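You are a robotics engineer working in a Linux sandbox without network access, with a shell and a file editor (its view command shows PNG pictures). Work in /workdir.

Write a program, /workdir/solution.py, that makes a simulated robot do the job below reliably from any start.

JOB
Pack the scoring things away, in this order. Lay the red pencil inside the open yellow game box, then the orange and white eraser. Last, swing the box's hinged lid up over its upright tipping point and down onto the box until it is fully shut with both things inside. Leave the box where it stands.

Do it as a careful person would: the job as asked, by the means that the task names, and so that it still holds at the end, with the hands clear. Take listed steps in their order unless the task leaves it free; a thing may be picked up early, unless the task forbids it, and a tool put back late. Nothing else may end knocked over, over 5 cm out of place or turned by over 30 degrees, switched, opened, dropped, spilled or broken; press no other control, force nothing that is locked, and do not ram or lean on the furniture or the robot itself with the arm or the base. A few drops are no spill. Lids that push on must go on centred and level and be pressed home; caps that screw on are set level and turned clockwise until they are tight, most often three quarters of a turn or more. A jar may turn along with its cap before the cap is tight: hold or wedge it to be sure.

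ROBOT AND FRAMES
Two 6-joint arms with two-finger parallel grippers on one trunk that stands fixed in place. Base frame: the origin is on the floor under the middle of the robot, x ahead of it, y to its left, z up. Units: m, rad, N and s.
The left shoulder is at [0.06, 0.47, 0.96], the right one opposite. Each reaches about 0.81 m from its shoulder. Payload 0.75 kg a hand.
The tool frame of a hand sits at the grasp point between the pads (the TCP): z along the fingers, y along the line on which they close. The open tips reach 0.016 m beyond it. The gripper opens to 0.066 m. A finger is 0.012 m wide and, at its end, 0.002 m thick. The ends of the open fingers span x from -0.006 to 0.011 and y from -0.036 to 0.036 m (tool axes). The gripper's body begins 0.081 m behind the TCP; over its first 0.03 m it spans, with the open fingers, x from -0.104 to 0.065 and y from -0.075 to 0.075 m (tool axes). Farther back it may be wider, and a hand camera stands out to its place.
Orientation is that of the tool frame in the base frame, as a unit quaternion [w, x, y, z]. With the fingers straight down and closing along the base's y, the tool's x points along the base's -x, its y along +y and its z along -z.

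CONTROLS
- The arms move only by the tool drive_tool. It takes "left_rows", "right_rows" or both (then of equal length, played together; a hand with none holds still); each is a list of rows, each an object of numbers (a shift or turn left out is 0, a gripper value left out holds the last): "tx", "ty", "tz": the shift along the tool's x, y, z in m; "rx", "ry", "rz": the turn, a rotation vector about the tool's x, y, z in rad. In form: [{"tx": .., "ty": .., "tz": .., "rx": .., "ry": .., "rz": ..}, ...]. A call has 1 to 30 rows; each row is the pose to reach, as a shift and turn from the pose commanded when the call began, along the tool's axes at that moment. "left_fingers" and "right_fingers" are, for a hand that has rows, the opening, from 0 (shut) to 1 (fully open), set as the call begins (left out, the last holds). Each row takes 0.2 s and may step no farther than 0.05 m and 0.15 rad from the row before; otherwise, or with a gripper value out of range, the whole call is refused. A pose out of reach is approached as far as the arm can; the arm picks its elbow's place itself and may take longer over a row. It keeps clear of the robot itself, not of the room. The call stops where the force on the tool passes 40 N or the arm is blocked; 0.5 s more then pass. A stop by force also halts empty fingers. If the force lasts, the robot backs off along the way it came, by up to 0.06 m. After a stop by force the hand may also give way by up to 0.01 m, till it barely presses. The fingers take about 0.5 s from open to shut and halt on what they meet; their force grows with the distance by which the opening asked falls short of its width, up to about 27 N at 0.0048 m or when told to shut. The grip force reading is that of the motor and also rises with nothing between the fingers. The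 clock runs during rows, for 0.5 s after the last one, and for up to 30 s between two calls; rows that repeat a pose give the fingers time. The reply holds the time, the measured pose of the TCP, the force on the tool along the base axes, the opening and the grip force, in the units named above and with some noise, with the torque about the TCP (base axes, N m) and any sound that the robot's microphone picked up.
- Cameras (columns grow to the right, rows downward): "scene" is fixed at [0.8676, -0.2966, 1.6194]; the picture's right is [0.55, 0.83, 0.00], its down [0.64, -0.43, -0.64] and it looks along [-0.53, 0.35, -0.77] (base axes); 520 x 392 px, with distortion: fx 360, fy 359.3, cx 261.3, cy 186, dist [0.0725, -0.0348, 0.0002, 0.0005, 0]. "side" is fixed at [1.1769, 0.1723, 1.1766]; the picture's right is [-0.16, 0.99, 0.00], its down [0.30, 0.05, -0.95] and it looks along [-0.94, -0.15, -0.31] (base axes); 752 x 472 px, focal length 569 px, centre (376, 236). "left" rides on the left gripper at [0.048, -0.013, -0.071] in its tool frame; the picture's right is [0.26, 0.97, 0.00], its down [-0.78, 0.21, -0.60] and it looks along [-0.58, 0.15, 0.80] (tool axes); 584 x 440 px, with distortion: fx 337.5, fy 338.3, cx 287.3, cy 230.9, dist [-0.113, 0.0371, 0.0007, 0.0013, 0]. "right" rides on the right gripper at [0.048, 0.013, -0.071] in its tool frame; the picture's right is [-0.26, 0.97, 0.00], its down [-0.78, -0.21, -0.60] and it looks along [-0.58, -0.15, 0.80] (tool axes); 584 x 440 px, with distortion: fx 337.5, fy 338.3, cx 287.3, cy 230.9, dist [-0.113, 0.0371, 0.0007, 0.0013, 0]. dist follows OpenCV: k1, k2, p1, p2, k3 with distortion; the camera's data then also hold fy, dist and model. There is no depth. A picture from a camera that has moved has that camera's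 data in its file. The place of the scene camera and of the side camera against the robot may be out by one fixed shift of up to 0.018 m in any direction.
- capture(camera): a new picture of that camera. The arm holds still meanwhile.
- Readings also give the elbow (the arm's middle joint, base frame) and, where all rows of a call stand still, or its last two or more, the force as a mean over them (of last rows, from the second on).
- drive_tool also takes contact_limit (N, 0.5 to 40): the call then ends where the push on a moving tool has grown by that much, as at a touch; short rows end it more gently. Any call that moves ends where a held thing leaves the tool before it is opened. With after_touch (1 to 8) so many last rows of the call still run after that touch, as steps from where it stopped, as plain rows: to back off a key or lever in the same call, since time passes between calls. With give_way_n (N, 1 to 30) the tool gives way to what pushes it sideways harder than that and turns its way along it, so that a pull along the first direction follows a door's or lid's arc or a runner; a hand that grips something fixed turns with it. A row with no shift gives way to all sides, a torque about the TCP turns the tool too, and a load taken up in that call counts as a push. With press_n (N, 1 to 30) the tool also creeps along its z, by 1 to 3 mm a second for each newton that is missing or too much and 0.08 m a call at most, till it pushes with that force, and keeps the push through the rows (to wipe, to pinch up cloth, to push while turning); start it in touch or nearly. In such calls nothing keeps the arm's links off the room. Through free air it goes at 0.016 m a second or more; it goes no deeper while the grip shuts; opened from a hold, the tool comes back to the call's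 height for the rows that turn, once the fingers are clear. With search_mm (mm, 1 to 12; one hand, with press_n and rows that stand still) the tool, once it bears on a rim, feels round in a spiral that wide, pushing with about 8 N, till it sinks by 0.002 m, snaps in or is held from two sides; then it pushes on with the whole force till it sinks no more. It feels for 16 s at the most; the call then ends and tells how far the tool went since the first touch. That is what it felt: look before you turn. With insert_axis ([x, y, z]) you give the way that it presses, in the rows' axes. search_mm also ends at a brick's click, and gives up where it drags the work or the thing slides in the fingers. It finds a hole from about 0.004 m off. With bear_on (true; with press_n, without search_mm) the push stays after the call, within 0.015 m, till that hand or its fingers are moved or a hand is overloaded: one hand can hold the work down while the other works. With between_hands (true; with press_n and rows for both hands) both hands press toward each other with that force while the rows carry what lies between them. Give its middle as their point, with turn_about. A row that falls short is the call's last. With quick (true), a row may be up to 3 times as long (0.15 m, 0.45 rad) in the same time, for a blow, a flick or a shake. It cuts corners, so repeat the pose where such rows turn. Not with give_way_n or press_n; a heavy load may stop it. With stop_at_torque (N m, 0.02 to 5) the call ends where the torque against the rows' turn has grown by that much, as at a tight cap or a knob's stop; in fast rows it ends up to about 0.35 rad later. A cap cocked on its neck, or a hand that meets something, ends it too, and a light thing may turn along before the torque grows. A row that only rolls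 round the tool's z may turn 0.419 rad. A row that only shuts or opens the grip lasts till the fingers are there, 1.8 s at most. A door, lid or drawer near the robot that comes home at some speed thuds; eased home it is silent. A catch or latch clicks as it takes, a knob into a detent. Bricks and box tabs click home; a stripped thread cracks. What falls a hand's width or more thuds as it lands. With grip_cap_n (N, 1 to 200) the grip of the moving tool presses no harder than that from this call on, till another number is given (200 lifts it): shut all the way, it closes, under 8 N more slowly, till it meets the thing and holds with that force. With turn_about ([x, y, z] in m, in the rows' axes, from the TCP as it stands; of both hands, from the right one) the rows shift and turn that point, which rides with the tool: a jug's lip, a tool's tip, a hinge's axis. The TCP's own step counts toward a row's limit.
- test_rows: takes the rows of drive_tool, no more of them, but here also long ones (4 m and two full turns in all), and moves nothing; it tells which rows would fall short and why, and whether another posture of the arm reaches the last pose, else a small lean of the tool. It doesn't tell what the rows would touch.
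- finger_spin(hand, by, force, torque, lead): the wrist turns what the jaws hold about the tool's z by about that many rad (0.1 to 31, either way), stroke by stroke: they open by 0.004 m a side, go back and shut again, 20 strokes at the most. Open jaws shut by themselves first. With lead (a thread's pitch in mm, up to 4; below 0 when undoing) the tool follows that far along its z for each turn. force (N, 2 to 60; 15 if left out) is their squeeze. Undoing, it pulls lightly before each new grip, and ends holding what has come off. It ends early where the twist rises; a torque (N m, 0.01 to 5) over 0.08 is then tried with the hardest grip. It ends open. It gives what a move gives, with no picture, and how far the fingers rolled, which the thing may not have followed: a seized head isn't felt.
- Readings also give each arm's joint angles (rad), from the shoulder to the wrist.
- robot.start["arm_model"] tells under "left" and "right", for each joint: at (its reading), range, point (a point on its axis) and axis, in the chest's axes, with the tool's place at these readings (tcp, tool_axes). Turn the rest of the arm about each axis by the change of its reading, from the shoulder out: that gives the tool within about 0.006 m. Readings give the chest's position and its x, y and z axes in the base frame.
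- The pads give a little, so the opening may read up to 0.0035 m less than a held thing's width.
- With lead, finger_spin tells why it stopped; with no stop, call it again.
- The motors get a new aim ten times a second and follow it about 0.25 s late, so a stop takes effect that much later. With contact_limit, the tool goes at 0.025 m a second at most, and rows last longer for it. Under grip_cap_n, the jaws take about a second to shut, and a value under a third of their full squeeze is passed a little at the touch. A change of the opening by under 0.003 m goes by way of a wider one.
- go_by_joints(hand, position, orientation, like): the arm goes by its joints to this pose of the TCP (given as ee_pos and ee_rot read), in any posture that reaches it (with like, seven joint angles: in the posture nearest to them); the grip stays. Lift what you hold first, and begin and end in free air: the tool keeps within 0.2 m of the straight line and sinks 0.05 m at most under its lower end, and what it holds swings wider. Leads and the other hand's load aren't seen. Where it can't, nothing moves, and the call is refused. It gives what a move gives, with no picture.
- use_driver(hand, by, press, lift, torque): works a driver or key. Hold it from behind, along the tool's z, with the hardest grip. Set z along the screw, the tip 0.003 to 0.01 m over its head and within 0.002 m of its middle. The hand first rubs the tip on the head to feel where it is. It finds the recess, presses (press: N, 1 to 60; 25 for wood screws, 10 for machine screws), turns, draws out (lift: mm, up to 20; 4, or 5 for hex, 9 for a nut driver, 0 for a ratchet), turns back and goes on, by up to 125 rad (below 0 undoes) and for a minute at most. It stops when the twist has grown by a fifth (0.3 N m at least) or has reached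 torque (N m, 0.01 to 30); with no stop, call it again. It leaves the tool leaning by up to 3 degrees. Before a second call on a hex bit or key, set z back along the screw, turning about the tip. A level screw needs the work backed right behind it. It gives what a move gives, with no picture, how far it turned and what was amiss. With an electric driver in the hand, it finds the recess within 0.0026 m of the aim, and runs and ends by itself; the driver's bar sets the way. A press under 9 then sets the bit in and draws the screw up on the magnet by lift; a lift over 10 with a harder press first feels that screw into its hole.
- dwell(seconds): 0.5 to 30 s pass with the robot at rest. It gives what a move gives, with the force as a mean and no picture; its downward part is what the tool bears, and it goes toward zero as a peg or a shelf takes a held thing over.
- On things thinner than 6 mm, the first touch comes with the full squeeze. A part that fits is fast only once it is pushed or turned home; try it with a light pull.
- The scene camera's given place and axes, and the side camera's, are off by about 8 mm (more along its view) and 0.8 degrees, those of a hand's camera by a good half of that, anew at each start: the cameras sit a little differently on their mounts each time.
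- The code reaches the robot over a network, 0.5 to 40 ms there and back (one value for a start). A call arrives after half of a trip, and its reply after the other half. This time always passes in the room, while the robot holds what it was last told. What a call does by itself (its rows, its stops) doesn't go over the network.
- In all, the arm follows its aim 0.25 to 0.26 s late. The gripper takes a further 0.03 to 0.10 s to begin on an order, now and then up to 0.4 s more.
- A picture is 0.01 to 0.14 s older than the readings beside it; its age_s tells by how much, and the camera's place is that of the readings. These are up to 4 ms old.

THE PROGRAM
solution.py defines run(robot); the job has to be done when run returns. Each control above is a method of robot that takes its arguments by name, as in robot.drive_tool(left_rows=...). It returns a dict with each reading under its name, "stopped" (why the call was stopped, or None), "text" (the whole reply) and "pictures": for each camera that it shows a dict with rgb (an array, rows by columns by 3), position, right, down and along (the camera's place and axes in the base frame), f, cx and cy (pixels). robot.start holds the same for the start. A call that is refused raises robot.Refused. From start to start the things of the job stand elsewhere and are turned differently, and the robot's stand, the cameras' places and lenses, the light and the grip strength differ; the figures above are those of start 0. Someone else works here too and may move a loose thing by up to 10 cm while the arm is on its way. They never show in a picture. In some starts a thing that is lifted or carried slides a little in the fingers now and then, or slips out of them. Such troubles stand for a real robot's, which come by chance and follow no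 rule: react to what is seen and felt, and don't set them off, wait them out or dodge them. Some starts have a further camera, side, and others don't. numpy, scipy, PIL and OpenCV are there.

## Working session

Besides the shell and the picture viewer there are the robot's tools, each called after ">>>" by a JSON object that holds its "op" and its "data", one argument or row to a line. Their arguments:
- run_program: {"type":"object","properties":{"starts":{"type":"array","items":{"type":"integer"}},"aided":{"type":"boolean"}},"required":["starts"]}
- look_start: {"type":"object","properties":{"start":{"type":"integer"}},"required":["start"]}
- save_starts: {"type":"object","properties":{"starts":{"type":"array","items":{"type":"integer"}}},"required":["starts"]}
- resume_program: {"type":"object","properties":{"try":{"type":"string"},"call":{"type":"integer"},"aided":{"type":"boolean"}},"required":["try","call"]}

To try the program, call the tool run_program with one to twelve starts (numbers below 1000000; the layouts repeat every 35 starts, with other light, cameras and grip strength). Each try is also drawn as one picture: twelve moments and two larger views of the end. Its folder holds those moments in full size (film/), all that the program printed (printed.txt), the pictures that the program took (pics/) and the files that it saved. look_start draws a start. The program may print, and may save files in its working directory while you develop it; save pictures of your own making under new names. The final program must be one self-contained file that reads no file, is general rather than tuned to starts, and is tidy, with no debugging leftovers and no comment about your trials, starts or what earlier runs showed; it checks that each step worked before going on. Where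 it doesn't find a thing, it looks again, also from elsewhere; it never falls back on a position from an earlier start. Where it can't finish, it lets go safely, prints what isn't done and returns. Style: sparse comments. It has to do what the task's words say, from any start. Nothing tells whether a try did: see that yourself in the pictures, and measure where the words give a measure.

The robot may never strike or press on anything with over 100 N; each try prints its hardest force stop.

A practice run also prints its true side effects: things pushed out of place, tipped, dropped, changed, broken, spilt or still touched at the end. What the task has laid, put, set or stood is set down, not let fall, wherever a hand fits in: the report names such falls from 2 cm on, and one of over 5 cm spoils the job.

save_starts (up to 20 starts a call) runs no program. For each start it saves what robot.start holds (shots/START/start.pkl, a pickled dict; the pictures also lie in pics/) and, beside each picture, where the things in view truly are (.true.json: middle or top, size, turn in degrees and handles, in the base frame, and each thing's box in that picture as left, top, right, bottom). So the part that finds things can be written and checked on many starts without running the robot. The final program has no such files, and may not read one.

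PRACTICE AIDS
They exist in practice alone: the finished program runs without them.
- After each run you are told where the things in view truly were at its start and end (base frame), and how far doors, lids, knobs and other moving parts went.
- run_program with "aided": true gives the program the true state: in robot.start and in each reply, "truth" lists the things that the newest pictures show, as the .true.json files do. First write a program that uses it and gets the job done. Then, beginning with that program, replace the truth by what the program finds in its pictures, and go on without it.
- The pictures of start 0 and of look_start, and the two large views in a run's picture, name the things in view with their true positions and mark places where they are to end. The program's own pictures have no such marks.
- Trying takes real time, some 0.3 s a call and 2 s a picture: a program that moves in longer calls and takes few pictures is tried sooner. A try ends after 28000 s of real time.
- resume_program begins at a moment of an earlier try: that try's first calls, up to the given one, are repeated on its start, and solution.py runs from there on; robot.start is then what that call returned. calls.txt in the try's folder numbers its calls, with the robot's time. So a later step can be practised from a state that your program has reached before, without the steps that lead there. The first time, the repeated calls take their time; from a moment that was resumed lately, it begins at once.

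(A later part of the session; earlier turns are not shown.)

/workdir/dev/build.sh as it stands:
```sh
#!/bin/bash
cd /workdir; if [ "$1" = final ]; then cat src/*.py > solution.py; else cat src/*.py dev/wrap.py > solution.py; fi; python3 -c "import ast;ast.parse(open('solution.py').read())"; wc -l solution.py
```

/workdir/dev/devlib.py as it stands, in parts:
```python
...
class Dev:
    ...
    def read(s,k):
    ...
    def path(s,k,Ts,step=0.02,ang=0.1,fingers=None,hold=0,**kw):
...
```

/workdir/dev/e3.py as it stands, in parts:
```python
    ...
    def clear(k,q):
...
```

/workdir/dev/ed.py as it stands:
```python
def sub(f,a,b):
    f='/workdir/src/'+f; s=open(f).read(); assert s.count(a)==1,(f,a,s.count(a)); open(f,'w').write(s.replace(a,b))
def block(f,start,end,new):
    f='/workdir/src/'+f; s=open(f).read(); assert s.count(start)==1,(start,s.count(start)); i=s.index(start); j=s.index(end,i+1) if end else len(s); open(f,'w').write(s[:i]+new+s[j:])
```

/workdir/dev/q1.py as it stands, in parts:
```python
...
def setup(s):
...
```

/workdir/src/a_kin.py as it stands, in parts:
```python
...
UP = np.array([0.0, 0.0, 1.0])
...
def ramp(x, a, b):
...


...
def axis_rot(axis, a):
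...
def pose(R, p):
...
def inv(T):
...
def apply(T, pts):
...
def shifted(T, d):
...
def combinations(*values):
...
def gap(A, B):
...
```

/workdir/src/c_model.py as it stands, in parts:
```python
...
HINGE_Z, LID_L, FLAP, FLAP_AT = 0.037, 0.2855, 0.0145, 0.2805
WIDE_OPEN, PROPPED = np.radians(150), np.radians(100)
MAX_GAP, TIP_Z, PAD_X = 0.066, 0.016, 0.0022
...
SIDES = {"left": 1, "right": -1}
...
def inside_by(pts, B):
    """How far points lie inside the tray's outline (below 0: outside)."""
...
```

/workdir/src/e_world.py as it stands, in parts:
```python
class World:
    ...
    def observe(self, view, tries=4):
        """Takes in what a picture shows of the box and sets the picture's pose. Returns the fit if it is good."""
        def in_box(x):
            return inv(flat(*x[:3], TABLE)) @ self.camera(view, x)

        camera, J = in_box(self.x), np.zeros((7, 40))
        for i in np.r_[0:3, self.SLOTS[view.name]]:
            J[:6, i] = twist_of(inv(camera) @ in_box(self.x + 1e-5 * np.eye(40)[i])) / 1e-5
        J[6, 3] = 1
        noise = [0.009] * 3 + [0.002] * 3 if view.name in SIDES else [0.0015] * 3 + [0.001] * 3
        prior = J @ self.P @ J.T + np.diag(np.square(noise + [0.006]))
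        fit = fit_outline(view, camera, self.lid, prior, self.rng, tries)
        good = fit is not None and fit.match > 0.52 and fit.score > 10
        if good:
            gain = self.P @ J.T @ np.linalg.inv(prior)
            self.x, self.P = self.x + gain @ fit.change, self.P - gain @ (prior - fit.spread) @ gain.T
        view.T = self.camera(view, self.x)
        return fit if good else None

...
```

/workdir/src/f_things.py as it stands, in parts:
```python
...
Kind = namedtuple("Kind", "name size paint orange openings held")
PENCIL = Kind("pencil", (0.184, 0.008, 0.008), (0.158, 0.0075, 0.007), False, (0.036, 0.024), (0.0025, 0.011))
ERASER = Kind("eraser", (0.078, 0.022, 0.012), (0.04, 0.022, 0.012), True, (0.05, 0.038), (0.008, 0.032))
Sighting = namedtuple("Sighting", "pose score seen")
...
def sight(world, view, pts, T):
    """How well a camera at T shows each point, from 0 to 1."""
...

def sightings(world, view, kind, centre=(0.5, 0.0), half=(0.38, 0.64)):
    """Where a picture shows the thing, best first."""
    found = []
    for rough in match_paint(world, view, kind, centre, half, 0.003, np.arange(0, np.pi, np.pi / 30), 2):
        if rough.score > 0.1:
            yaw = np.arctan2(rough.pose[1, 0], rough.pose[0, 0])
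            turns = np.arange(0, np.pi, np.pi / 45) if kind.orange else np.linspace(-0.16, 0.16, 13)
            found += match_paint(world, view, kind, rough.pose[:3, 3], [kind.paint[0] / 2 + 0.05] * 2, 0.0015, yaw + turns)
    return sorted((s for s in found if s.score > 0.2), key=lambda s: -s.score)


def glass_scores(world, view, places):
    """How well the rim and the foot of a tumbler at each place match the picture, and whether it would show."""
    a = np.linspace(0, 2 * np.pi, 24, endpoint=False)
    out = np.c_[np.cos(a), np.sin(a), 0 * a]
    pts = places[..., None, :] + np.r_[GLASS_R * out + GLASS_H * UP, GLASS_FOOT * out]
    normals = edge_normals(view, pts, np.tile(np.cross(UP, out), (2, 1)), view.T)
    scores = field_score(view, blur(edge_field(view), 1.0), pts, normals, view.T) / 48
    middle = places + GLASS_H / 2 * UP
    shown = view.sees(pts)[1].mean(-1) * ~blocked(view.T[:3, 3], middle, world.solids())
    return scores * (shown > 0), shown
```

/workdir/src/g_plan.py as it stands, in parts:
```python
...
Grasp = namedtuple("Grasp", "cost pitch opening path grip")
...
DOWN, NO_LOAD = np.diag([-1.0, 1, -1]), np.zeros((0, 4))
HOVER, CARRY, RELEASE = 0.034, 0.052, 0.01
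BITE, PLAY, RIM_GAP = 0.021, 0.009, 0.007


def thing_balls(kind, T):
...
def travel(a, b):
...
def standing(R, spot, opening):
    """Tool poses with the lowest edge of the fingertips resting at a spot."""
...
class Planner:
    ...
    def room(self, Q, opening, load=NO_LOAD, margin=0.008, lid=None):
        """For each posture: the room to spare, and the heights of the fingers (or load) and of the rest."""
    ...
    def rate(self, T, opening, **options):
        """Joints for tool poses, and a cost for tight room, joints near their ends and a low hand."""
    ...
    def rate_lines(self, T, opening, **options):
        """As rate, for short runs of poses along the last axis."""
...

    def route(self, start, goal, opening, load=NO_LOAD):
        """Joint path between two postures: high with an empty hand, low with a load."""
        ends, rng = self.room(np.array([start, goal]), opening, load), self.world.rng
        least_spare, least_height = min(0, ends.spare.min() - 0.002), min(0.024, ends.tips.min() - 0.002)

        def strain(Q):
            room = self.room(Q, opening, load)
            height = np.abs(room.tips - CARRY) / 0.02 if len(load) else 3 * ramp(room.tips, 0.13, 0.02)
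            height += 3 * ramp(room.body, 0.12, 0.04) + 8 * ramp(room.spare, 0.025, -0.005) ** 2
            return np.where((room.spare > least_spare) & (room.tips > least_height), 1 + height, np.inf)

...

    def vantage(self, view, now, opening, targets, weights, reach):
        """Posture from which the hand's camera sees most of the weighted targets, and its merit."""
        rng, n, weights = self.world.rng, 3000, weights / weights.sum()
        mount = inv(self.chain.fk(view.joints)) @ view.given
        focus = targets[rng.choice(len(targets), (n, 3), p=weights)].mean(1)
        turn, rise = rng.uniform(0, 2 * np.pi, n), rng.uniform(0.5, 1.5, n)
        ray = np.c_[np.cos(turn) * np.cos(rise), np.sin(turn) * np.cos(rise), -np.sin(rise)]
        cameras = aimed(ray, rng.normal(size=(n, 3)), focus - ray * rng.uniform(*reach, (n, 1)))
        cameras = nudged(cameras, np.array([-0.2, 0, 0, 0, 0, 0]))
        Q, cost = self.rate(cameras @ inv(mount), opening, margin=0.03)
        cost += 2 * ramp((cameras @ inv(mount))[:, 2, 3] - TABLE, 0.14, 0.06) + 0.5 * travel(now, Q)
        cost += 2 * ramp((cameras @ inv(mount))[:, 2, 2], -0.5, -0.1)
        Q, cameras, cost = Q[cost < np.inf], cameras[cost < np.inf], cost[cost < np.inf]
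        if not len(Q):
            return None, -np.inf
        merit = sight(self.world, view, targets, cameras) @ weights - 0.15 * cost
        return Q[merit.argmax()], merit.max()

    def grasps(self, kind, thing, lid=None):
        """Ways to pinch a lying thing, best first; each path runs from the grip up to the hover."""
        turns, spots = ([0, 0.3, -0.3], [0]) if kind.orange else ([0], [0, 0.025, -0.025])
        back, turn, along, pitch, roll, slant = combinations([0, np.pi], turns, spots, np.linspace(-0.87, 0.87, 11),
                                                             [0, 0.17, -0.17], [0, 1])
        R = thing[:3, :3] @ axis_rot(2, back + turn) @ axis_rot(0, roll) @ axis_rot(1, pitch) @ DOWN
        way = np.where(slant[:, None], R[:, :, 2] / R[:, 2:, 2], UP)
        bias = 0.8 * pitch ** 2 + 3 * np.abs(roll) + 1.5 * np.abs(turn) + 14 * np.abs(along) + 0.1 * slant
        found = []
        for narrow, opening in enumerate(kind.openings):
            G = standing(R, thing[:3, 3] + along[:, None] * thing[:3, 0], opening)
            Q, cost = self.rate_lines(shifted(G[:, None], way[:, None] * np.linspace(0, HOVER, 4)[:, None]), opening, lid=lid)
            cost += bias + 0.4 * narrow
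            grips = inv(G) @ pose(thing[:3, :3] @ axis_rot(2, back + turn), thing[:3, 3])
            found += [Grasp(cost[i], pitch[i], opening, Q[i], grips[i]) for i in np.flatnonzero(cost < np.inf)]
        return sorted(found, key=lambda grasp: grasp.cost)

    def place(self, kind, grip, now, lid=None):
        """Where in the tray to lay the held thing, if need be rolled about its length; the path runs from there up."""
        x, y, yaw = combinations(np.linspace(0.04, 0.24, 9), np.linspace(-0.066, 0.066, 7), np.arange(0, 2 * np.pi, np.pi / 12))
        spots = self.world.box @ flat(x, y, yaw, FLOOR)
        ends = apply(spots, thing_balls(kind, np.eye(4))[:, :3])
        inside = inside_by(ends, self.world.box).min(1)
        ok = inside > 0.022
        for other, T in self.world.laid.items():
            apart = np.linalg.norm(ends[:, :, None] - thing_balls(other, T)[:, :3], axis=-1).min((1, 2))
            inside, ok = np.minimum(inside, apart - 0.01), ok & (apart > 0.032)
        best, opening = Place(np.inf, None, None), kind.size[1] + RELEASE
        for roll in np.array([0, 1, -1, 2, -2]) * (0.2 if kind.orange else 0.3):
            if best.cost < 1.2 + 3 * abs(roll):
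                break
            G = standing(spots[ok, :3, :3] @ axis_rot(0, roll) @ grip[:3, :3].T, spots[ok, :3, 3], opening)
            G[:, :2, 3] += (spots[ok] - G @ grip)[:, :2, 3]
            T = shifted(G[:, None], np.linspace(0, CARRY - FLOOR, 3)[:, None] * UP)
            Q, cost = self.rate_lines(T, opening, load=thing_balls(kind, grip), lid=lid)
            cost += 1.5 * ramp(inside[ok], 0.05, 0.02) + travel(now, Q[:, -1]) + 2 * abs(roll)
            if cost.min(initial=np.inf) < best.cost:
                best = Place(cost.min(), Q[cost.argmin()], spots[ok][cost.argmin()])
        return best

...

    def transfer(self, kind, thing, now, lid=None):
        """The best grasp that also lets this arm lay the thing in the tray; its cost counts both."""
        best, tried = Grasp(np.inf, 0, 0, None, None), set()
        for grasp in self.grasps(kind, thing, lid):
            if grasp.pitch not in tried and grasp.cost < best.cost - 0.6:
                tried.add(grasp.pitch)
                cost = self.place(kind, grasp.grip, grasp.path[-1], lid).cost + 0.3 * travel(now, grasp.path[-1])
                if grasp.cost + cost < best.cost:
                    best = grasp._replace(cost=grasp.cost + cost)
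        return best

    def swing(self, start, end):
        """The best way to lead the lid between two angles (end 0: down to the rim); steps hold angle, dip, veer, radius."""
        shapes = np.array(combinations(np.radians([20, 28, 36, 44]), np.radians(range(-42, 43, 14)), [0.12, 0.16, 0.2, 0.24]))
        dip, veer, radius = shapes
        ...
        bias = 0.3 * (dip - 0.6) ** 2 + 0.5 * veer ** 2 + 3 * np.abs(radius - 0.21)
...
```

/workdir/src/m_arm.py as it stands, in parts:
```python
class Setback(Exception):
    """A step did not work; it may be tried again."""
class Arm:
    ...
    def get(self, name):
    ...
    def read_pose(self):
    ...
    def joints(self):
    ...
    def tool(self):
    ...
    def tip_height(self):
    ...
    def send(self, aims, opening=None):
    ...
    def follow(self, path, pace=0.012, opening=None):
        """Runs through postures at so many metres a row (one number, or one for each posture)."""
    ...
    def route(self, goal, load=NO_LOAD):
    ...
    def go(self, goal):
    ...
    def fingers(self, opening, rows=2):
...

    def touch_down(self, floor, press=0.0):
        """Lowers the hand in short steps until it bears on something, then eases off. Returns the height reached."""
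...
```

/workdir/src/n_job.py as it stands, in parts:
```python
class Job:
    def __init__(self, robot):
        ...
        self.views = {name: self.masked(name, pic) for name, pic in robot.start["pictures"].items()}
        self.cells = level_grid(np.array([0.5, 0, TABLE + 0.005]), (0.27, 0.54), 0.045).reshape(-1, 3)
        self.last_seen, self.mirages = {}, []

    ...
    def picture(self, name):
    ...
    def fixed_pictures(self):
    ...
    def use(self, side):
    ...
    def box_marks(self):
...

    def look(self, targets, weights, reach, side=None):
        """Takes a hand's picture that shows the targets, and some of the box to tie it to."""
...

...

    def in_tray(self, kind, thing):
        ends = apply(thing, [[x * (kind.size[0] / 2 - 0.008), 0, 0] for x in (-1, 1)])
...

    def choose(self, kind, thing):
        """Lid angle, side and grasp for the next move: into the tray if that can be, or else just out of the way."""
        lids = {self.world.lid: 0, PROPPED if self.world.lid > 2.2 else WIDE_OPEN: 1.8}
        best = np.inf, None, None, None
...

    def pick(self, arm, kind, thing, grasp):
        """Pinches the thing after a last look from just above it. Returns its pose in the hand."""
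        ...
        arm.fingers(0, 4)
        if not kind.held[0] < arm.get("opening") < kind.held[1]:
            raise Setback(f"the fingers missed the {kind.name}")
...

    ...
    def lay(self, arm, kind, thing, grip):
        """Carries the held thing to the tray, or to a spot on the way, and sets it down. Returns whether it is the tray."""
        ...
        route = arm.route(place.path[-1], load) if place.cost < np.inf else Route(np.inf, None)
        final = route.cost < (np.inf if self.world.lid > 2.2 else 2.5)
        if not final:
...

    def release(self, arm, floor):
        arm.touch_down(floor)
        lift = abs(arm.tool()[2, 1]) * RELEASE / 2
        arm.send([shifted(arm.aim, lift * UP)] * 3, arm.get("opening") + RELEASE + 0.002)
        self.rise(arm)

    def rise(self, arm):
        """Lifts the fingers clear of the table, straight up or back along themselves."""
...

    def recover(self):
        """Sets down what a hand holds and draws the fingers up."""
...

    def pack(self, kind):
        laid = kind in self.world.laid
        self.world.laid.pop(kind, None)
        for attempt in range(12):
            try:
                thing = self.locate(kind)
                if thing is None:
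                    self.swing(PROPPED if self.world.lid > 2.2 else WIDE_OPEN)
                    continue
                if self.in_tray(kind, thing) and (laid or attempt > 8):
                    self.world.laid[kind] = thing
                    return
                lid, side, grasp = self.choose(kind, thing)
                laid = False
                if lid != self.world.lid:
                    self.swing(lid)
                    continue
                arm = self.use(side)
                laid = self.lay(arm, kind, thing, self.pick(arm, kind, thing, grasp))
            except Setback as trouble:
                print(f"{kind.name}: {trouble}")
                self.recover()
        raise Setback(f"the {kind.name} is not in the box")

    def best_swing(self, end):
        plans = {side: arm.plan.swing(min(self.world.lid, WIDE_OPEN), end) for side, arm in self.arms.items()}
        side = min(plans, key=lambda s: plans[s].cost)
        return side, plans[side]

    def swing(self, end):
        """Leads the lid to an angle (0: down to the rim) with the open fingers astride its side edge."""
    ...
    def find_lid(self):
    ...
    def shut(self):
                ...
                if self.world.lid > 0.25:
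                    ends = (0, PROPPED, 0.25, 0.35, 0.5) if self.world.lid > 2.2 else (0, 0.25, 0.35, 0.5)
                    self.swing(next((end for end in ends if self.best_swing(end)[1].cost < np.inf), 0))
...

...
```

```bash
cd /workdir && python3 - <<'E'
exec(open('dev/ed.py').read())
# detection window
sub('f_things.py',"centre=(0.5, 0.0), half=(0.38, 0.64)","centre=(0.52, 0.0), half=(0.34, 0.64)")
sub('e_world.py','good = fit is not None and fit.match > 0.52 and fit.score > 10','good = fit is not None and fit.match > (0.52 if view.name in SIDES else 0.6) and fit.score > 10')
# planner
sub('g_plan.py','def route(self, start, goal, opening, load=NO_LOAD):','def route(self, start, goal, opening, load=NO_LOAD, lid=None):')
sub('g_plan.py','self.room(np.array([start, goal]), opening, load), self.world.rng','self.room(np.array([start, goal]), opening, load, lid=lid), self.world.rng')
sub('g_plan.py','            room = self.room(Q, opening, load)\n','            room = self.room(Q, opening, load, lid=lid)\n')
sub('g_plan.py','def vantage(self, view, now, opening, targets, weights, reach):\n        """Posture from which the hand\'s camera sees most of the weighted targets, and its merit."""',
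 'def vantage(self, view, now, targets, weights, reach, eyes):\n        """Posture from which the hand\'s camera sees most of the weighted targets, away from these eyes, and its merit."""')
sub('g_plan.py','self.rate(cameras @ inv(mount), opening, margin=0.03)','self.rate(cameras @ inv(mount), MAX_GAP, margin=0.03)')
sub('g_plan.py','        Q, cameras, cost = Q[cost < np.inf]','        cost += sum(2 * ramp(np.linalg.norm(cameras[:, :3, 3] - eye, axis=1), 0.2, 0.05) for eye in eyes)\n        Q, cameras, cost = Q[cost < np.inf]')
block('g_plan.py','    def grasps(self','    def place(self','''    def grasps(self, kind, thing, lid=None):
        """Ways to pinch a lying thing, best first; each path runs from the grip up to the hover.

        Fingers that are set askew turn the thing as they close.
        """
        spots, found = [0] if kind.orange else [0, 0.025, -0.025], []
        for askew in (0, 0.3, 0.6, 0.8):
            back, turn, along, pitch, roll, slant = combinations([0, np.pi], np.unique([askew, -askew]), spots,
                                                                 np.linspace(-0.87, 0.87, 11), [0, 0.17, -0.17], [0, 1])
            R = thing[:3, :3] @ axis_rot(2, back + turn) @ axis_rot(0, roll) @ axis_rot(1, pitch) @ DOWN
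            way = np.where(slant[:, None], R[:, :, 2] / R[:, 2:, 2], UP)
            bias = 0.8 * pitch ** 2 + 3 * np.abs(roll) + 14 * np.abs(along) + 0.1 * slant + 2 * askew + 4 * askew ** 2
            for narrow, across in enumerate(kind.openings[:1 + (askew < 0.5)]):
                opening = min((across + 0.016 * np.sin(askew)) / np.cos(askew), MAX_GAP)
                G = standing(R, thing[:3, 3] + along[:, None] * thing[:3, 0], opening)
                T = shifted(G[:, None], way[:, None] * np.linspace(0, HOVER, 4)[:, None])
                Q, cost = self.rate_lines(T, opening, lid=lid)
                cost += bias + 0.4 * narrow
                grips = inv(G) @ pose(thing[:3, :3] @ axis_rot(2, back + turn), thing[:3, 3])
                found += [Grasp(cost[i], pitch[i], opening, Q[i], grips[i]) for i in np.flatnonzero(cost < np.inf)]
        return sorted(found, key=lambda grasp: grasp.cost)

''')
block('g_plan.py','    def transfer(self','    def swing(self','''    def transfer(self, kind, thing, now, lid):
        """The best grasp that also lets this arm lay the thing in the tray; its cost counts both."""
        best, goal, tried = Grasp(np.inf, 0, 0, None, None), None, set()
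        for grasp in self.grasps(kind, thing, lid):
            if grasp.pitch not in tried and grasp.cost < best.cost - 0.6:
                tried.add(grasp.pitch)
                place = self.place(kind, grasp.grip, grasp.path[-1], lid)
                cost = grasp.cost + place.cost + 0.3 * travel(now, grasp.path[-1])
                if cost < best.cost:
                    best, goal = grasp._replace(cost=cost), place.path[-1]
        if goal is not None and lid < LEANING:
            if self.route(best.path[-1], goal, kind.size[1], thing_balls(kind, best.grip), lid).cost > LONG_WAY - 0.3:
                return best._replace(cost=np.inf)
        return best

''')
sub('g_plan.py','BITE, PLAY, RIM_GAP = 0.021, 0.009, 0.007\n','BITE, PLAY, RIM_GAP = 0.021, 0.009, 0.007\nLONG_WAY = 2.5\n')
sub('c_model.py','WIDE_OPEN, PROPPED = np.radians(150), np.radians(100)','WIDE_OPEN, LEANING, PROPPED = np.radians([150, 125, 100])')
# arm
block('m_arm.py','    def touch_down(',None,'''    def touch_down(self, floor, press=0.0, relief=8.0):
        """Lowers the hand in short steps until it bears on something, then eases off. Returns the height reached."""
        heights, forces = [], []
        while self.tip_height() > floor - 0.014 and len(heights) < 40:
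            self.send([shifted(self.aim, -0.002 * UP)] * 2)
            heights.append(self.read_pose()[2, 3])
            forces.append(self.get("ft_force")[2])
            for n, sunk, rise in ((1, 0.0004, 4.5), (2, 0.0015, 3.5), (3, 0.0015, 3.5), (4, 0.0015, 1.5)):
                if len(heights) > n and heights[-n - 1] - heights[-1] < sunk and forces[-1] - forces[-n - 1] > rise + press:
                    height = self.tip_height()
                    self.ease(min(forces[-n - 2:]) - relief)
                    return height
        raise Setback("the hand met nothing under it")

    def ease(self, force):
        """Aims higher until the force reads no more than this or the hand lifts; friction keeps up the push till then."""
        height = self.read_pose()[2, 3]
        for _ in range(4):
            excess = self.get("ft_force")[2] - force
            if excess < 2.5 or self.read_pose()[2, 3] > height + 0.0004:
                break
            self.send([shifted(self.aim, np.clip(excess / 3000, 0.002, 0.007) * UP)] * 2)
''')
f='n_job.py'
sub(f,"        self.cells = level","        self.lenses = dict(self.views)\n        self.cells = level")
block(f,'    def look(self','    def in_tray(self','''    def survey(self):
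        """The fixed cameras' pictures; the box is found anew if they do not show it as it was."""
        views = self.fixed_pictures()
        if not any([self.world.observe(view) for view in views]):
            self.world.find_lid(views) or self.world.find_box(views)
        return views

    def look(self, targets, weights, reach, side=None, eyes=()):
        """Takes a hand's picture that shows the targets, and some of the box to tie it to."""
        marks = self.box_marks()
        targets, weights = np.r_[targets, marks], np.r_[weights / np.sum(weights), np.full(len(marks), 0.4 / len(marks))]
        options = {s: arm.plan.vantage(self.lenses[s], arm.joints(), targets, weights, reach, eyes)
                   for s, arm in self.arms.items() if side in (s, None)}
        side = max(options, key=lambda s: options[s][1] + 0.3 * SIDES[s] * np.average(targets[:, 1], weights=weights))
        if options[side][0] is None:
            raise Setback("there is no place to look from")
        arm = self.use(side)
        arm.go(options[side][0])
        if arm.get("opening") < MAX_GAP - 0.004:
            arm.fingers(MAX_GAP)
        view = self.picture(side)
        self.world.observe(view)
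        return view

    def look_at(self, kind, thing, eyes):
        ends = apply(thing, [[x * kind.size[0] / 2, 0, 0.008] for x in np.linspace(-1.2, 1.2, 7)])
        a = np.linspace(0, 2 * np.pi, 10, endpoint=False)
        around = thing[:3, 3] + np.c_[0.13 * np.cos(a), 0.13 * np.sin(a), 0 * a + 0.04]
        return self.look(np.r_[ends, around], np.r_[np.full(7, 1.0), np.full(10, 0.2)], (0.22, 0.36), eyes=eyes)

    def find_box(self):
        for arm in self.arms.values():
            arm.follow(arm.home[None], 0.04)
        if self.world.find_box(self.fixed_pictures()):
            return
        for turn in (0.9, 1.3):
            for side, arm in self.arms.items():
                arm.follow(arm.home[None] - [turn * SIDES[side], 0, 0, 0, 0, 0], 0.04)
                view = self.picture(side)
                arm.follow(arm.home[None], 0.04)
                if self.world.find_box([view] + self.fixed_pictures()):
                    return
        raise Setback("the box is not in sight")

    def believed(self, kind, view):
        """The picture's sightings, less trusted out of reach and where a closer look showed nothing."""
        found = []
        for s in sightings(self.world, view, kind):
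            doubt = 0.2 * sum(k == kind and gap(T, s.pose)[0] < 0.04 for k, T in self.mirages)
            far = min(np.linalg.norm(arm.chain.shoulder[:2] - s.pose[:2, 3]) for arm in self.arms.values())
            found.append(s._replace(score=s.score - doubt - ramp(far, 0.72, 0.85) - ramp(s.pose[0, 3], 0.22, 0.18)))
        return sorted((s for s in found if s.score > 0.3), key=lambda s: -s.score)

    def locate(self, kind):
        """Finds the thing and confirms it from close by; None if it is nowhere in sight."""
        unseen = np.exp(-4 * np.abs(inside_by(self.cells, self.world.box) + 0.08))
        leads = [Sighting(self.last_seen[kind], 0.7, 1)] if kind in self.last_seen else []
        eyes, surveyed = [], False
        for _ in range(9):
            if not leads and not surveyed:
                self.use(None)
                surveyed = True
                for view in self.survey():
                    unseen *= 1 - 0.9 * sight(self.world, view, self.cells, view.T) ** 0.25
                    leads = merged(leads + self.believed(kind, view))
            lead = leads[0] if leads else None
            view = self.look_at(kind, lead.pose, eyes) if lead else self.look(self.cells, unseen ** 2, (0.28, 0.45))
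            eyes.append(view.T[:3, 3])
            unseen *= 1 - 0.9 * sight(self.world, view, self.cells, view.T) ** 0.5
            found = self.believed(kind, view)
            for s in found[:1]:
                expected = lead and gap(s.pose, lead.pose)[0] < 0.05
                if s.seen > 0.7 and s.score > (0.35 if expected else 0.65) and gap(s.pose, view.T)[0] < 0.46:
                    self.last_seen[kind] = s.pose
                    return s.pose
            leads = merged(found + [s._replace(score=min(s.score, 1.2) - 0.45 * (s is lead)) for s in leads])
        return None

''')
sub('f_things.py','\n\ndef glass_scores','''

def merged(leads):
    """Sightings of the same place taken together, best first."""
    kept = []
    for s in sorted(leads, key=lambda s: -s.score):
        if all(gap(s.pose, other.pose)[0] > 0.05 for other in kept):
            kept.append(s._replace(score=sum(other.score for other in leads if gap(s.pose, other.pose)[0] <= 0.05)))
    return sorted((s for s in kept if s.score > 0.3), key=lambda s: -s.score)


def glass_scores''')
sub(f,"PROPPED if self.world.lid > 2.2 else WIDE_OPEN: 1.8}","self.other_rest(): 1.8}")
sub(f,"    def choose(self","    def other_rest(self):\n        return PROPPED if self.world.lid > LEANING else WIDE_OPEN\n\n    def choose(self")
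sub(f,"(np.inf if self.world.lid > 2.2 else 2.5)","(np.inf if self.world.lid > LEANING else LONG_WAY)")
sub(f,"if self.world.lid > 2.2 else (0, 0.25","if self.world.lid > LEANING else (0, 0.25")
block(f,'    def release(self','    def rise(self','''    def release(self, arm, floor):
        arm.touch_down(floor, relief=20)
        lift = abs(arm.tool()[2, 1]) * RELEASE / 2
        arm.send([shifted(arm.aim, lift * UP)] * 3, arm.get("opening") + RELEASE + 0.002)
        self.rise(arm)

''')
block(f,'    def pack(self','    def best_swing(self','''    def pack(self, kind):
        """Lays the thing in the tray and sees it lie there. One that fell in is taken up and laid properly."""
        laid, searches = kind in self.world.laid, 0
        self.world.laid.pop(kind, None)
        for attempt in range(14):
            try:
                thing = self.locate(kind)
                if thing is None:
                    searches += 1
                    self.mirages.clear()
                    if searches == 3:
                        break
                    self.swing(self.other_rest())
                elif self.in_tray(kind, thing) and (laid or attempt > 10):
                    self.world.laid[kind] = thing
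                    return
                else:
                    lid, side, grasp = self.choose(kind, thing)
                    laid = False
                    if lid != self.world.lid:
                        self.swing(lid)
                    else:
                        arm = self.use(side)
                        laid = self.lay(arm, kind, thing, self.pick(arm, kind, thing, grasp))
            except Setback as trouble:
                print(f"{kind.name}: {trouble}")
                self.recover()
        raise Setback(f"the {kind.name} is not in the box")

''')
sub(f,"        if not kind.held[0] < arm.get(\"opening\") < kind.held[1]:","        if not kind.held[0] < arm.get(\"opening\") < max(kind.held[1], grasp.opening - 0.018):")
E
cat > dev/q5.py <<'E'
exec(open('/workdir/dev/q1.py').read().split("if __name__=='__main__':\n  for s")[0])
rng=np.random.default_rng(int(sys.argv[1])); n=0; res={}
for s in range(int(sys.argv[1]),35,2):
    st,W,th,P=setup(s)
    for kind in(PENCIL,ERASER):
        for j in range(4):
            a=rng.uniform(0,6.283); d=rng.uniform(0.06,0.1); T=shifted(th[kind],d*np.array([np.cos(a),np.sin(a),0])); b=thing_balls(kind,T)[:,:3]
            ins=inside_by(b,W.box).max()
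            if ins>-0.01 or T[0,3]<0.29: continue
            far=min(np.linalg.norm(p.chain.shoulder[:2]-T[:2,3]) for p in P.values()); best=(np.inf,)
            for lid in(WIDE_OPEN,PROPPED):
                for k,p in P.items():
                    g=p.grasps(kind,T,lid)
                    if g and g[0].cost<best[0]: best=(g[0].cost,lid,k,g[0])
                if best[0]<np.inf: break
            n+=1
            if best[0]>2.2: print(s,kind.name,T[:2,3],'far %.3f wall %.3f'%(far,-ins),'NONE' if best[0]==np.inf else 'c%.2f lid %.0f %s pitch %.0f open %.3f'%(best[0],np.degrees(best[1]),best[2],np.degrees(best[3].pitch),best[3].opening),flush=True)
print(n)
E
export OMP_NUM_THREADS=1; time (python3 dev/q5.py 0 > /tmp/a.txt & python3 dev/q5.py 1 > /tmp/b.txt; wait); cat /tmp/a.txt /tmp/b.txt
```

```text
10 eraser [0.74 0.31] far 0.702 wall 0.210 c7.43 lid 150 left pitch -50 open 0.066
10 eraser [0.77 0.21] far 0.752 wall 0.121 NONE
10 eraser [0.77 0.26] far 0.741 wall 0.171 NONE
10 eraser [0.77 0.24] far 0.751 wall 0.154 NONE
16 eraser [0.47 0.17] far 0.506 wall 0.017 c4.92 lid 100 left pitch 40 open 0.066
20 pencil [ 0.31 -0.27] far 0.316 wall 0.146 c3.53 lid 150 right pitch -20 open 0.043
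32 eraser [0.45 0.27] far 0.439 wall 0.140 c3.48 lid 150 left pitch -40 open 0.057
32 eraser [0.44 0.19] far 0.468 wall 0.073 c2.47 lid 100 left pitch 40 open 0.057
120
3 pencil [ 0.29 -0.05] far 0.484 wall 0.020 c4.00 lid 150 right pitch -40 open 0.030
7 eraser [0.38 0.19] far 0.423 wall 0.017 c2.74 lid 100 left pitch 40 open 0.057
9 eraser [0.64 0.16] far 0.658 wall 0.100 c5.78 lid 150 left pitch -30 open 0.066
9 eraser [0.62 0.12] far 0.663 wall 0.060 c4.31 lid 150 left pitch -30 open 0.066
17 pencil [ 0.42 -0.13] far 0.493 wall 0.054 c2.74 lid 150 right pitch -40 open 0.043
29 eraser [0.49 0.3 ] far 0.456 wall 0.011 c4.26 lid 150 left pitch -30 open 0.066
31 eraser [0.45 0.19] far 0.484 wall 0.096 c3.42 lid 150 left pitch -30 open 0.057
31 eraser [0.41 0.24] far 0.421 wall 0.143 c7.44 lid 150 left pitch -50 open 0.066
107
real	0m26.320s
user	0m44.271s
sys	0m3.062s
```

```bash
cd /workdir && python3 - <<'E'
exec(open('dev/ed.py').read())
sub('n_job.py',"max(kind.held[1], grasp.opening - 0.018):","kind.held[1]:")
sub('f_things.py',"(0.0025, 0.011)","(0.0025, 0.016)")
sub('f_things.py',"(0.008, 0.032)","(0.008, 0.046)")
E
dev/build.sh; cat dev/mk.sh; time bash dev/mk.sh 0 14 2>&1 | tail -30; grep -v " route \| observe " /tmp/mock_14.txt | cut -c1-200 | tail -50
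```

```text
1471 solution.py
#!/bin/bash
export OMP_NUM_THREADS=1 OPENBLAS_NUM_THREADS=1
cd /workdir; printf '%s\n' "$@" | xargs -P2 -I{} sh -c 'python3 dev/mock.py {} > /tmp/mock_{}.txt 2>&1'
for s in "$@"; do grep -E '^(RESULT|END|Not|lid:|pencil:|eraser:|The|Trace|[A-Za-z]*Error)' /tmp/mock_$s.txt | cut -c1-250; done
END t 187.6000000000002 calls 121 pics 17 cpu 28
RESULT 0 lid 0.0 {'pencil': 0.041, 'eraser': 0.044} {'slack': 0.1141, 'tipwall': 0.0012, 'body': 0.0232, 'load': 0.0035, '-carry': -0.0547, '-drop': -0.0019, '-over': 0.008}
END t 234.7000000000001 calls 160 pics 23 cpu 37
RESULT 14 lid 0.0 {'pencil': 0.051, 'eraser': 0.051} {'slack': 0.1963, 'tipwall': 0.0049, 'body': 0.0075, 'load': 0.0065, '-carry': -0.067, '-drop': -0.0049, '-over': 0.004}
#21 t26 touch_down [0.7400] -> 0.7421 
#21 t26 settle [right, 0.7400] -> 0.0021 
#23 t29 pick [right, pencil, (0.454 -0.219 0.740 130), grasp(c1.99 pitch 40 open 0.036)] -> (0.020 0.000 0.034 -180) 
#23 t29 place [pencil, (0.020 0.000 0.034 -180), [0.196, 0.918, 1.214, 0.592, 1.434, 0.852]] -> place(cinf None) 
#23 t29 aside [pencil, (0.020 0.000 0.034 -180), [0.454, -0.219, 0.74], [0.196, 0.918, 1.214, 0.592, 1.434, 0.852]] -> place(c3.55 (0.574 -0.309 0.740 -90)) 
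#35 t42 touch_down [0.7400] -> 0.7405 
#37 t45 lay [right, pencil, (0.454 -0.219 0.740 130), (0.020 0.000 0.034 -180)] -> False 
#40 t49 believed [pencil, right] -> [(0.574 -0.306 0.740 90) s0.82 v0.83] 
#40 t49 locate [pencil] -> (0.574 -0.306 0.740 90) 
#40 t49 choose [pencil, (0.574 -0.306 0.740 90)] -> [2.6245, right, grasp(c1.17 pitch 20 open 0.036)] 
#43 t53 sightings [right, pencil, [0.574, -0.306, 0.74], [0.1700, 0.1700]] -> [(0.574 -0.310 0.740 90) s0.87 v0.88, (0.574 -0.249 0.740 90) s0.47 v0.48] 
#55 t65 touch_down [0.7400] -> 0.7392 
#55 t65 settle [right, 0.7400] -> -0.0008 
#57 t68 pick [right, pencil, (0.574 -0.306 0.740 90), grasp(c1.17 pitch 20 open 0.036)] -> (0.002 0.000 0.017 180) 
#57 t68 place [pencil, (0.002 0.000 0.017 180), [0.169, 0.822, 1.266, 0.39, 1.039, 1.544]] -> place(c0.75 (0.334 0.067 0.744 -102)) 
#70 t87 touch_down [0.7440] -> 0.7432 
#72 t90 lay [right, pencil, (0.574 -0.306 0.740 90), (0.002 0.000 0.017 180)] -> True 
#75 t99 believed [pencil, left] -> [(0.334 0.057 0.744 78) s0.99 v1.00] 
#75 t99 locate [pencil] -> (0.334 0.057 0.744 78) 
#78 t103 believed [eraser, scene] -> [(0.456 0.285 0.740 -94) s0.87 v1.00] 
#78 t103 believed [eraser, side] -> [(0.456 0.282 0.740 -94) s0.88 v1.00] 
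#80 t109 believed [eraser, left] -> [(0.456 0.282 0.740 -94) s0.99 v1.00] 
#80 t109 locate [eraser] -> (0.456 0.282 0.740 -94) 
#80 t109 choose [eraser, (0.456 0.282 0.740 -94)] -> [2.6242, left, grasp(c1.15 pitch -10 open 0.050)] 
#83 t112 sightings [left, eraser, [0.456, 0.282, 0.74], [0.1700, 0.1700]] -> [(0.457 0.281 0.740 -94) s0.87 v1.00] 
#92 t121 touch_down [0.7400] -> 0.7421 
#92 t121 settle [left, 0.7400] -> 0.0021 
#94 t125 pick [left, eraser, (0.456 0.282 0.740 -94), grasp(c1.15 pitch -10 open 0.050)] -> (0.002 0.000 0.017 180) 
#94 t125 place [eraser, (0.002 0.000 0.017 180), [-0.369, 0.545, 1.767, -0.222, 0.803, 1.424]] -> place(c0.79 (0.405 0.044 0.744 -87)) 
#105 t139 touch_down [0.7440] -> 0.7451 
#107 t142 lay [left, eraser, (0.456 0.282 0.740 -94), (0.002 0.000 0.017 180)] -> True 
#110 t146 believed [eraser, left] -> [(0.403 0.050 0.744 -88) s0.90 v1.00] 
#110 t146 locate [eraser] -> (0.403 0.050 0.744 -88) 
#110 t146 best_swing [0] -> [left, swing(cinf e0 f0 )] 
#110 t146 best_swing [1.7453] -> [right, swing(c0.80 e1 f-1 [[2.62, 0.49, -0.24, 0.24], [1.75, 0.49, 0.0, 0.2]])] 
#110 t146 best_swing [1.7453] -> [right, swing(c0.80 e1 f-1 [[2.62, 0.49, -0.24, 0.24], [1.75, 0.49, 0.0, 0.2]])] 
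#114 t154 best_swing [1.7453] -> [right, swing(c0.80 e1 f-1 [[2.62, 0.49, -0.24, 0.24], [1.75, 0.49, 0.0, 0.2]])] 
#125 t174 find_lid [[scene, side]] -> True  box 0.368 -0.073 93.1 lid 101.4 c017
#125 t174 swing [1.7453] -> None 
#125 t174 best_swing [0] -> [left, swing(cinf e0 f0 )] 
#125 t174 best_swing [0.2500] -> [left, swing(cinf e0 f0 )] 
#125 t174 best_swing [0.3500] -> [right, swing(c0.88 e1 f1 [[1.77, 0.49, -0.49, 0.2], [0.35, 0.63, 0.49, 0.24]])] 
#125 t174 best_swing [0.3500] -> [right, swing(c0.88 e1 f1 [[1.77, 0.49, -0.49, 0.2], [0.35, 0.63, 0.49, 0.24]])] 
#129 t183 best_swing [0.3500] -> [right, swing(c0.89 e1 f1 [[1.77, 0.49, -0.49, 0.2], [0.35, 0.63, 0.49, 0.24]])] 
#141 t205 find_lid [[scene, side]] -> True  box 0.369 -0.073 93.1 lid -0.1 c021
#141 t205 swing [0.3500] -> None 
#155 t227 touch_down [0.7770, 2] -> 0.7778 
#159 t231 press [] -> True 
END t 234.7000000000001 calls 160 pics 23 cpu 37
RESULT 14 lid 0.0 {'pencil': 0.051, 'eraser': 0.051} {'slack': 0.1963, 'tipwall': 0.0049, 'body': 0.0075, 'load': 0.0065, '-carry': -0.067, '-drop': -0.0049, '-over': 0.004}
real	0m37.548s
user	1m4.478s
sys	0m0.935s
```

>>> {"op": "run_program", "data": {
  "starts": [33,0,49,51,52,53,55,59,67,48,45,36]
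}}

```text
start 33: the program ran to its end; ended at 407 s after 218 calls; force stops 0; side effects: glass was pushed out of place; picture: runs/012_start33/film.png
truly, at the start (base frame, m): pencil middle [0.49, -0.336, 0.744], turned -81.0 degrees; game box top [0.457, -0.031, 0.743], turned 13.0 degrees; eraser middle [0.407, 0.173, 0.746], turned 100.0 degrees; game box lid middle [0.395, 0.228, 0.85], turned to 150.0 degrees (shut 0.0, open 150.0)
truly, at the end (base frame, m): pencil middle [0.419, -0.041, 0.748], turned 104.0 degrees; game box top [0.464, -0.032, 0.743], turned 13.0 degrees; eraser middle [0.467, 0.032, 0.75], turned 118.0 degrees; game box lid middle [0.466, -0.038, 0.777], turned to -0.0 degrees (shut 0.0, open 150.0); yellow-backed silver whale card middle [0.353, -0.647, 0.746]; yellow-backed red crane card middle [0.352, -0.648, 0.745]; yellow-backed speckled hen card middle [0.351, -0.65, 0.744]; yellow-backed starfish card middle [0.356, -0.653, 0.742]; yellow-backed dark blue hen card middle [0.355, -0.654, 0.741]
truly, parts that move: game box lid turns from 0 (shut) to 150 (open) degrees: 150 at the start, -0 to 150 on the way, -0 at the end
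ft, grasp(c1.24 pitch -20 open 0.050)] 
#138 t262 route [[-0.192, 0.802, 1.28, -0.339, 0.847, 1.019]] -> route(c0.64 n54) 
#140 t268 observe [left] -> None  box 0.430 0.104 283.5 lid 149.9 c025
#140 t268 sightings [left, eraser, [0.607, 0.31, 0.74], [0.1700, 0.1700]] -> [(0.607 0.307 0.740 120) s0.76 v1.00] 
#154 t282 touch_down [0.7400] -> 0.7418 
#154 t282 settle [left, 0.7400] -> 0.0018 
#156 t286 pick [left, eraser, (0.607 0.310 0.740 122), grasp(c1.24 pitch -20 open 0.050)] -> (0.003 0.000 0.017 -180) 
#156 t286 place [eraser, (0.003 0.000 0.017 -180), [-0.195, 0.805, 1.266, -0.348, 0.862, 1.048]] -> place(c0.70 (0.473 0.022 0.744 -62)) 
#156 t286 route [[-0.794, 0.846, 1.127, -0.127, 0.838, 0.349], arr] -> route(c1.01 n55) 
#172 t307 touch_down [0.7440] -> 0.7453 
#174 t310 lay [left, eraser, (0.607 0.310 0.740 122), (0.003 0.000 0.017 -180)] -> True 
#174 t310 route [[-0.937, 0.67, 0.88, 0.487, 1.478, 1.257]] -> route(c0.42 n30) 
#177 t316 observe [left] -> fit(112 0.82 n220)  box 0.430 0.104 283.4 lid 150.0 c026
#177 t316 believed [eraser, left] -> [(0.471 0.024 0.744 -64) s0.62 v1.00] 
#177 t316 locate [eraser] -> (0.471 0.024 0.744 -64) 
#177 t316 best_swing [0] -> [right, swing(c1.00 e-1 f-1 [[2.62, 0.49, -0.49, 0.12], [0.11, 0.63, 0.49, 0.24]])] 
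#177 t316 best_swing [0] -> [right, swing(c1.00 e-1 f-1 [[2.62, 0.49, -0.49, 0.12], [0.11, 0.63, 0.49, 0.24]])] 
#177 t316 route [[0.3, -0.34, 1.585, 0.0, 1.6, 0.0]] -> route(c0.85 n104) 
#178 t324 route [[0.331, 0.064, 1.585, 0.785, 1.68, 0.379]] -> route(c0.43 n51) 
#180 t327 observe [right] -> fit(133 0.68 n351)  box 0.429 0.104 283.3 lid 149.8 c027
#180 t327 best_swing [0] -> [right, swing(c1.00 e-1 f-1 [[2.61, 0.49, -0.49, 0.12], [0.11, 0.63, 0.49, 0.24]])] 
#181 t329 route [[1.408, 0.736, 1.435, -1.568, 0.594, -2.084]] -> route(c0.88 n100) 
#184 t339 observe [right] -> fit(35 0.74 n83)  box 0.429 0.103 283.3 lid 149.8 c028
   #192 g/swing/follow/send heard: click
#194 t366 find_lid [[scene, side]] -> True  box 0.436 0.105 282.7 lid -0.8 c030
#194 t366 swing [0] -> None 
#194 t366 route [[0.685, 0.652, 1.303, -0.147, 1.036, 0.75]] -> route(c0.64 n60) 
#212 t391 touch_down [0.7770, 2] -> 0.7785 
#214 t394 route [[0.794, 0.503, 1.136, -0.354, 1.429, -1.918]] -> route(c0.34 n36) 
#216 t399 observe [right] -> fit(85 0.65 n251)  box 0.437 0.107 282.7 lid -0.4 c031
#216 t399 press [] -> True 
#216 t399 route [[-0.3, -0.34, 1.585, 0.0, 1.6, 0.0]] -> route(c0.74 n90) 
END t 406.9 calls 218 pics 32 cpu 58

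start 0: the program ran to its end; ended at 219 s after 129 calls; force stops 0; side effects: none; picture: runs/012_start0/film.png
truly, at the start (base frame, m): pencil middle [0.521, -0.299, 0.744], turned -90.0 degrees; game box top [0.475, -0.082, 0.743], turned 87.0 degrees; eraser middle [0.543, 0.094, 0.746], turned -127.0 degrees; game box lid middle [0.209, -0.066, 0.85], turned to 150.0 degrees (shut 0.0, open 150.0)
truly, at the end (base frame, m): game box top [0.478, -0.077, 0.743], turned 88.0 degrees; eraser middle [0.407, -0.055, 0.75], turned -168.0 degrees; game box lid middle [0.484, -0.077, 0.777], turned to -0.0 degrees (shut 0.0, open 150.0); yellow-backed silver whale card middle [0.403, -0.596, 0.746]; yellow-backed red crane card middle [0.403, -0.598, 0.745]; yellow-backed golden moth card middle [0.401, -0.597, 0.744]; yellow-backed speckled hen card middle [0.402, -0.6, 0.744]; yellow-backed turtle card middle [0.396, -0.601, 0.741]; yellow-backed starfish card middle [0.407, -0.603, 0.742]; yellow-backed dark blue hen card middle [0.406, -0.604, 0.741]; blue-backed golden carp card middle [0.405, -0.702, 0.746]; blue-backed grey heron card middle [0.408, -0.694, 0.744]; blue-backed green carp card middle [0.408, -0.698, 0.745]; blue-backed green snail card middle [0.406, -0.692, 0.742]
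truly, parts that move: game box lid turns from 0 (shut) to 150 (open) degrees: 150 at the start, -0 to 150 on the way, -0 at the end
 0.101 0.740 54)] -> [2.6232, left, grasp(c3.02 pitch -0 open 0.050)] 
#54 t89 route [[-0.647, 1.006, 0.831, 0.003, 1.135, -1.59]] -> route(c0.79 n78) 
#57 t97 observe [left] -> None  box 0.333 -0.077 -3.0 lid 150.3 c010
#57 t97 sightings [left, eraser, [0.547, 0.1, 0.74], [0.1700, 0.1700]] -> [(0.558 0.105 0.740 54) s0.91 v1.00] 
#69 t110 touch_down [0.7400] -> 0.7449 
#69 t110 settle [left, 0.7400] -> 0.0049 
#71 t114 pick [left, eraser, (0.547 0.101 0.740 54), grasp(c3.02 pitch -0 open 0.050)] -> (0.002 0.001 0.021 -180) 
#71 t114 place [eraser, (0.002 0.001 0.021 -180), [-0.632, 1.044, 0.753, 0.001, 1.176, -1.578]] -> place(c1.65 (0.424 -0.060 0.744 12)) 
#71 t114 route [[-0.913, 0.979, 0.856, -0.19, 0.979, -1.042], arr] -> route(c0.65 n26) 
#86 t131 touch_down [0.7440] -> 0.7460 
#88 t134 lay [left, eraser, (0.547 0.101 0.740 54), (0.002 0.001 0.021 -180)] -> True 
#88 t134 route [[0.3, -0.34, 1.585, 0.0, 1.6, 0.0]] -> route(c1.09 n119) 
#89 t140 route [[0.499, 0.533, 1.182, 0.547, 1.151, 2.285]] -> route(c0.67 n81) 
#91 t144 observe [right] -> fit(116 0.81 n229)  box 0.334 -0.077 -3.0 lid 150.2 c011
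#91 t144 believed [eraser, right] -> [(0.411 -0.058 0.744 12) s0.81 v1.00] 
#91 t144 locate [eraser] -> (0.411 -0.058 0.744 12) 
#91 t144 best_swing [0] -> [right, swing(c0.91 e-1 f-1 [[2.62, 0.35, -0.49, 0.24], [0.09, 0.63, 0.24, 0.24]])] 
#91 t144 best_swing [0] -> [right, swing(c0.91 e-1 f-1 [[2.62, 0.35, -0.49, 0.24], [0.09, 0.63, 0.24, 0.24]])] 
#91 t144 route [[0.907, -0.436, 1.531, 0.394, 1.763, 1.134]] -> route(c0.55 n67) 
#93 t150 observe [right] -> fit(170 0.79 n352)  box 0.336 -0.075 -3.1 lid 149.9 c012
#93 t150 best_swing [0] -> [right, swing(c0.90 e-1 f-1 [[2.62, 0.35, -0.49, 0.24], [0.09, 0.63, 0.24, 0.24]])] 
#94 t153 route [[0.481, 0.017, 2.664, 1.451, 1.239, -0.408]] -> route(c0.58 n71) 
#96 t156 observe [right] -> fit(58 0.84 n109)  box 0.336 -0.074 -3.1 lid 149.9 c013
   #104 g/swing/follow/send heard: click
#106 t182 find_lid [[scene, side]] -> True  box 0.335 -0.072 -2.3 lid 1.0 c015
#106 t182 swing [0] -> None 
#106 t182 route [[0.462, 0.814, 1.048, 0.266, 0.957, 2.438]] -> route(c0.55 n51) 
#124 t208 touch_down [0.7770, 2] -> 0.7772 
#126 t212 route [[0.588, 0.395, 1.202, 0.185, 0.9, 2.419]] -> route(c0.25 n27) 
#128 t214 observe [right] -> fit(67 0.79 n146)  box 0.333 -0.072 -2.2 lid -0.3 c016
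#128 t214 press [] -> True 
#128 t214 route [[-0.3, -0.34, 1.585, 0.0, 1.6, 0.0]] -> route(c0.65 n80) 
END t 218.7 calls 129 pics 17 cpu 27

start 49: the program ran to its end; ended at 283 s after 153 calls; force stops 0; side effects: none; picture: runs/012_start49/film.png
truly, at the start (base frame, m): pencil middle [0.452, -0.217, 0.744], turned 131.0 degrees; game box top [0.359, 0.068, 0.743], turned -177.0 degrees; eraser middle [0.457, 0.282, 0.746], turned -95.0 degrees; game box lid middle [0.374, -0.198, 0.85], turned to 150.0 degrees (shut 0.0, open 150.0); game box middle [0.359, 0.068, 0.758], turned -177.0 degrees
truly, at the end (base frame, m): game box top [0.362, 0.068, 0.743], turned -177.0 degrees; game box lid middle [0.362, 0.074, 0.777], turned to -0.0 degrees (shut 0.0, open 150.0); yellow-backed silver whale card middle [0.353, -0.547, 0.746]; yellow-backed golden moth card middle [0.35, -0.547, 0.744]; yellow-backed speckled hen card middle [0.351, -0.55, 0.744]; yellow-backed sand crab card middle [0.347, -0.549, 0.742]; yellow-backed starfish card middle [0.356, -0.553, 0.742]; yellow-backed turtle card middle [0.345, -0.551, 0.741]; blue-backed golden carp card middle [0.354, -0.652, 0.746]; blue-backed green carp card middle [0.357, -0.648, 0.745]; blue-backed grey heron card middle [0.357, -0.644, 0.744]; blue-backed golden pheasant card middle [0.357, -0.653, 0.745]; blue-backed green snail card middle [0.355, -0.642, 0.742]; blue-backed brown snail card middle [0.357, -0.656, 0.744]; blue-backed yellow fish card middle [0.353, -0.659, 0.742]
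truly, parts that move: game box lid turns from 0 (shut) to 150 (open) degrees: 150 at the start, -0 to 150 on the way, -0 at the end; dial turns from 0 (shut) to 355 (open) degrees: 0 at the start, 0 to 0 on the way, 0 at the end
ved [eraser, left] -> [(0.370 0.126 0.744 82) s0.38 v1.00] 
#102 t171 locate [eraser] -> (0.370 0.126 0.744 82) 
#102 t171 best_swing [0] -> [left, swing(cinf e0 f0 )] 
#102 t171 best_swing [1.7453] -> [right, swing(c0.78 e1 f-1 [[2.61, 0.49, -0.24, 0.24], [1.75, 0.49, 0.0, 0.2]])] 
#102 t171 best_swing [1.7453] -> [right, swing(c0.78 e1 f-1 [[2.61, 0.49, -0.24, 0.24], [1.75, 0.49, 0.0, 0.2]])] 
#102 t171 route [[0.3, -0.34, 1.585, 0.0, 1.6, 0.0]] -> route(c0.59 n72) 
#103 t176 route [[-0.235, -0.58, 2.307, 1.01, 1.285, 2.119]] -> route(c0.40 n48) 
#105 t182 observe [right] -> fit(135 0.71 n333)  box 0.364 -0.072 94.0 lid 149.6 c014
#105 t182 best_swing [1.7453] -> [right, swing(c0.80 e1 f-1 [[2.61, 0.49, -0.24, 0.24], [1.75, 0.49, 0.0, 0.2]])] 
#106 t184 route [[1.567, -0.057, 2.535, -1.132, 1.29, 0.31]] -> route(c1.09 n131) 
#109 t194 observe [right] -> fit(116 0.77 n252)  box 0.363 -0.071 93.9 lid 149.6 c015
#117 t209 find_lid [[scene, side]] -> True  box 0.362 -0.073 93.9 lid 100.4 c017
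#117 t209 swing [1.7453] -> None 
#117 t209 best_swing [0] -> [left, swing(cinf e0 f0 )] 
#117 t209 best_swing [0.2500] -> [left, swing(cinf e0 f0 )] 
#117 t209 best_swing [0.3500] -> [right, swing(c0.90 e1 f1 [[1.75, 0.49, -0.49, 0.2], [0.35, 0.63, 0.49, 0.24]])] 
#117 t209 best_swing [0.3500] -> [right, swing(c0.90 e1 f1 [[1.75, 0.49, -0.49, 0.2], [0.35, 0.63, 0.49, 0.24]])] 
#117 t209 route [[0.761, -0.005, 1.264, 0.488, 1.607, 0.867]] -> route(c0.83 n92) 
#121 t223 observe [right] -> fit(111 0.64 n324)  box 0.362 -0.073 93.9 lid 100.3 c018
#121 t223 best_swing [0.3500] -> [right, swing(c0.90 e1 f1 [[1.75, 0.49, -0.49, 0.2], [0.35, 0.63, 0.49, 0.24]])] 
#122 t225 route [[1.572, 0.406, 1.512, -0.96, 1.752, 2.254]] -> route(c0.61 n72) 
#124 t229 observe [right] -> fit(23 0.75 n54)  box 0.363 -0.073 93.9 lid 100.3 c019
   #131 g/swing/follow/send heard: click
#133 t248 find_lid [[scene, side]] -> True  box 0.365 -0.073 93.4 lid -0.4 c021
#133 t248 swing [0.3500] -> None 
#133 t248 route [[-0.3, -0.34, 1.585, 0.0, 1.6, 0.0]] -> route(c1.08 n133) 
#134 t256 route [[-0.774, 0.352, 1.813, 0.0, 0.976, -0.25]] -> route(c0.71 n82) 
#148 t274 touch_down [0.7770, 2] -> 0.7782 
#150 t277 route [[-0.805, 0.248, 1.383, -0.251, 1.617, -0.683]] -> route(c0.26 n28) 
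#152 t279 observe [left] -> fit(83 0.87 n153)  box 0.366 -0.073 93.3 lid -4.4 c022
#152 t279 press [] -> True 
#152 t279 route [[0.3, -0.34, 1.585, 0.0, 1.6, 0.0]] -> route(c0.65 n79) 
END t 282.9 calls 153 pics 23 cpu 39

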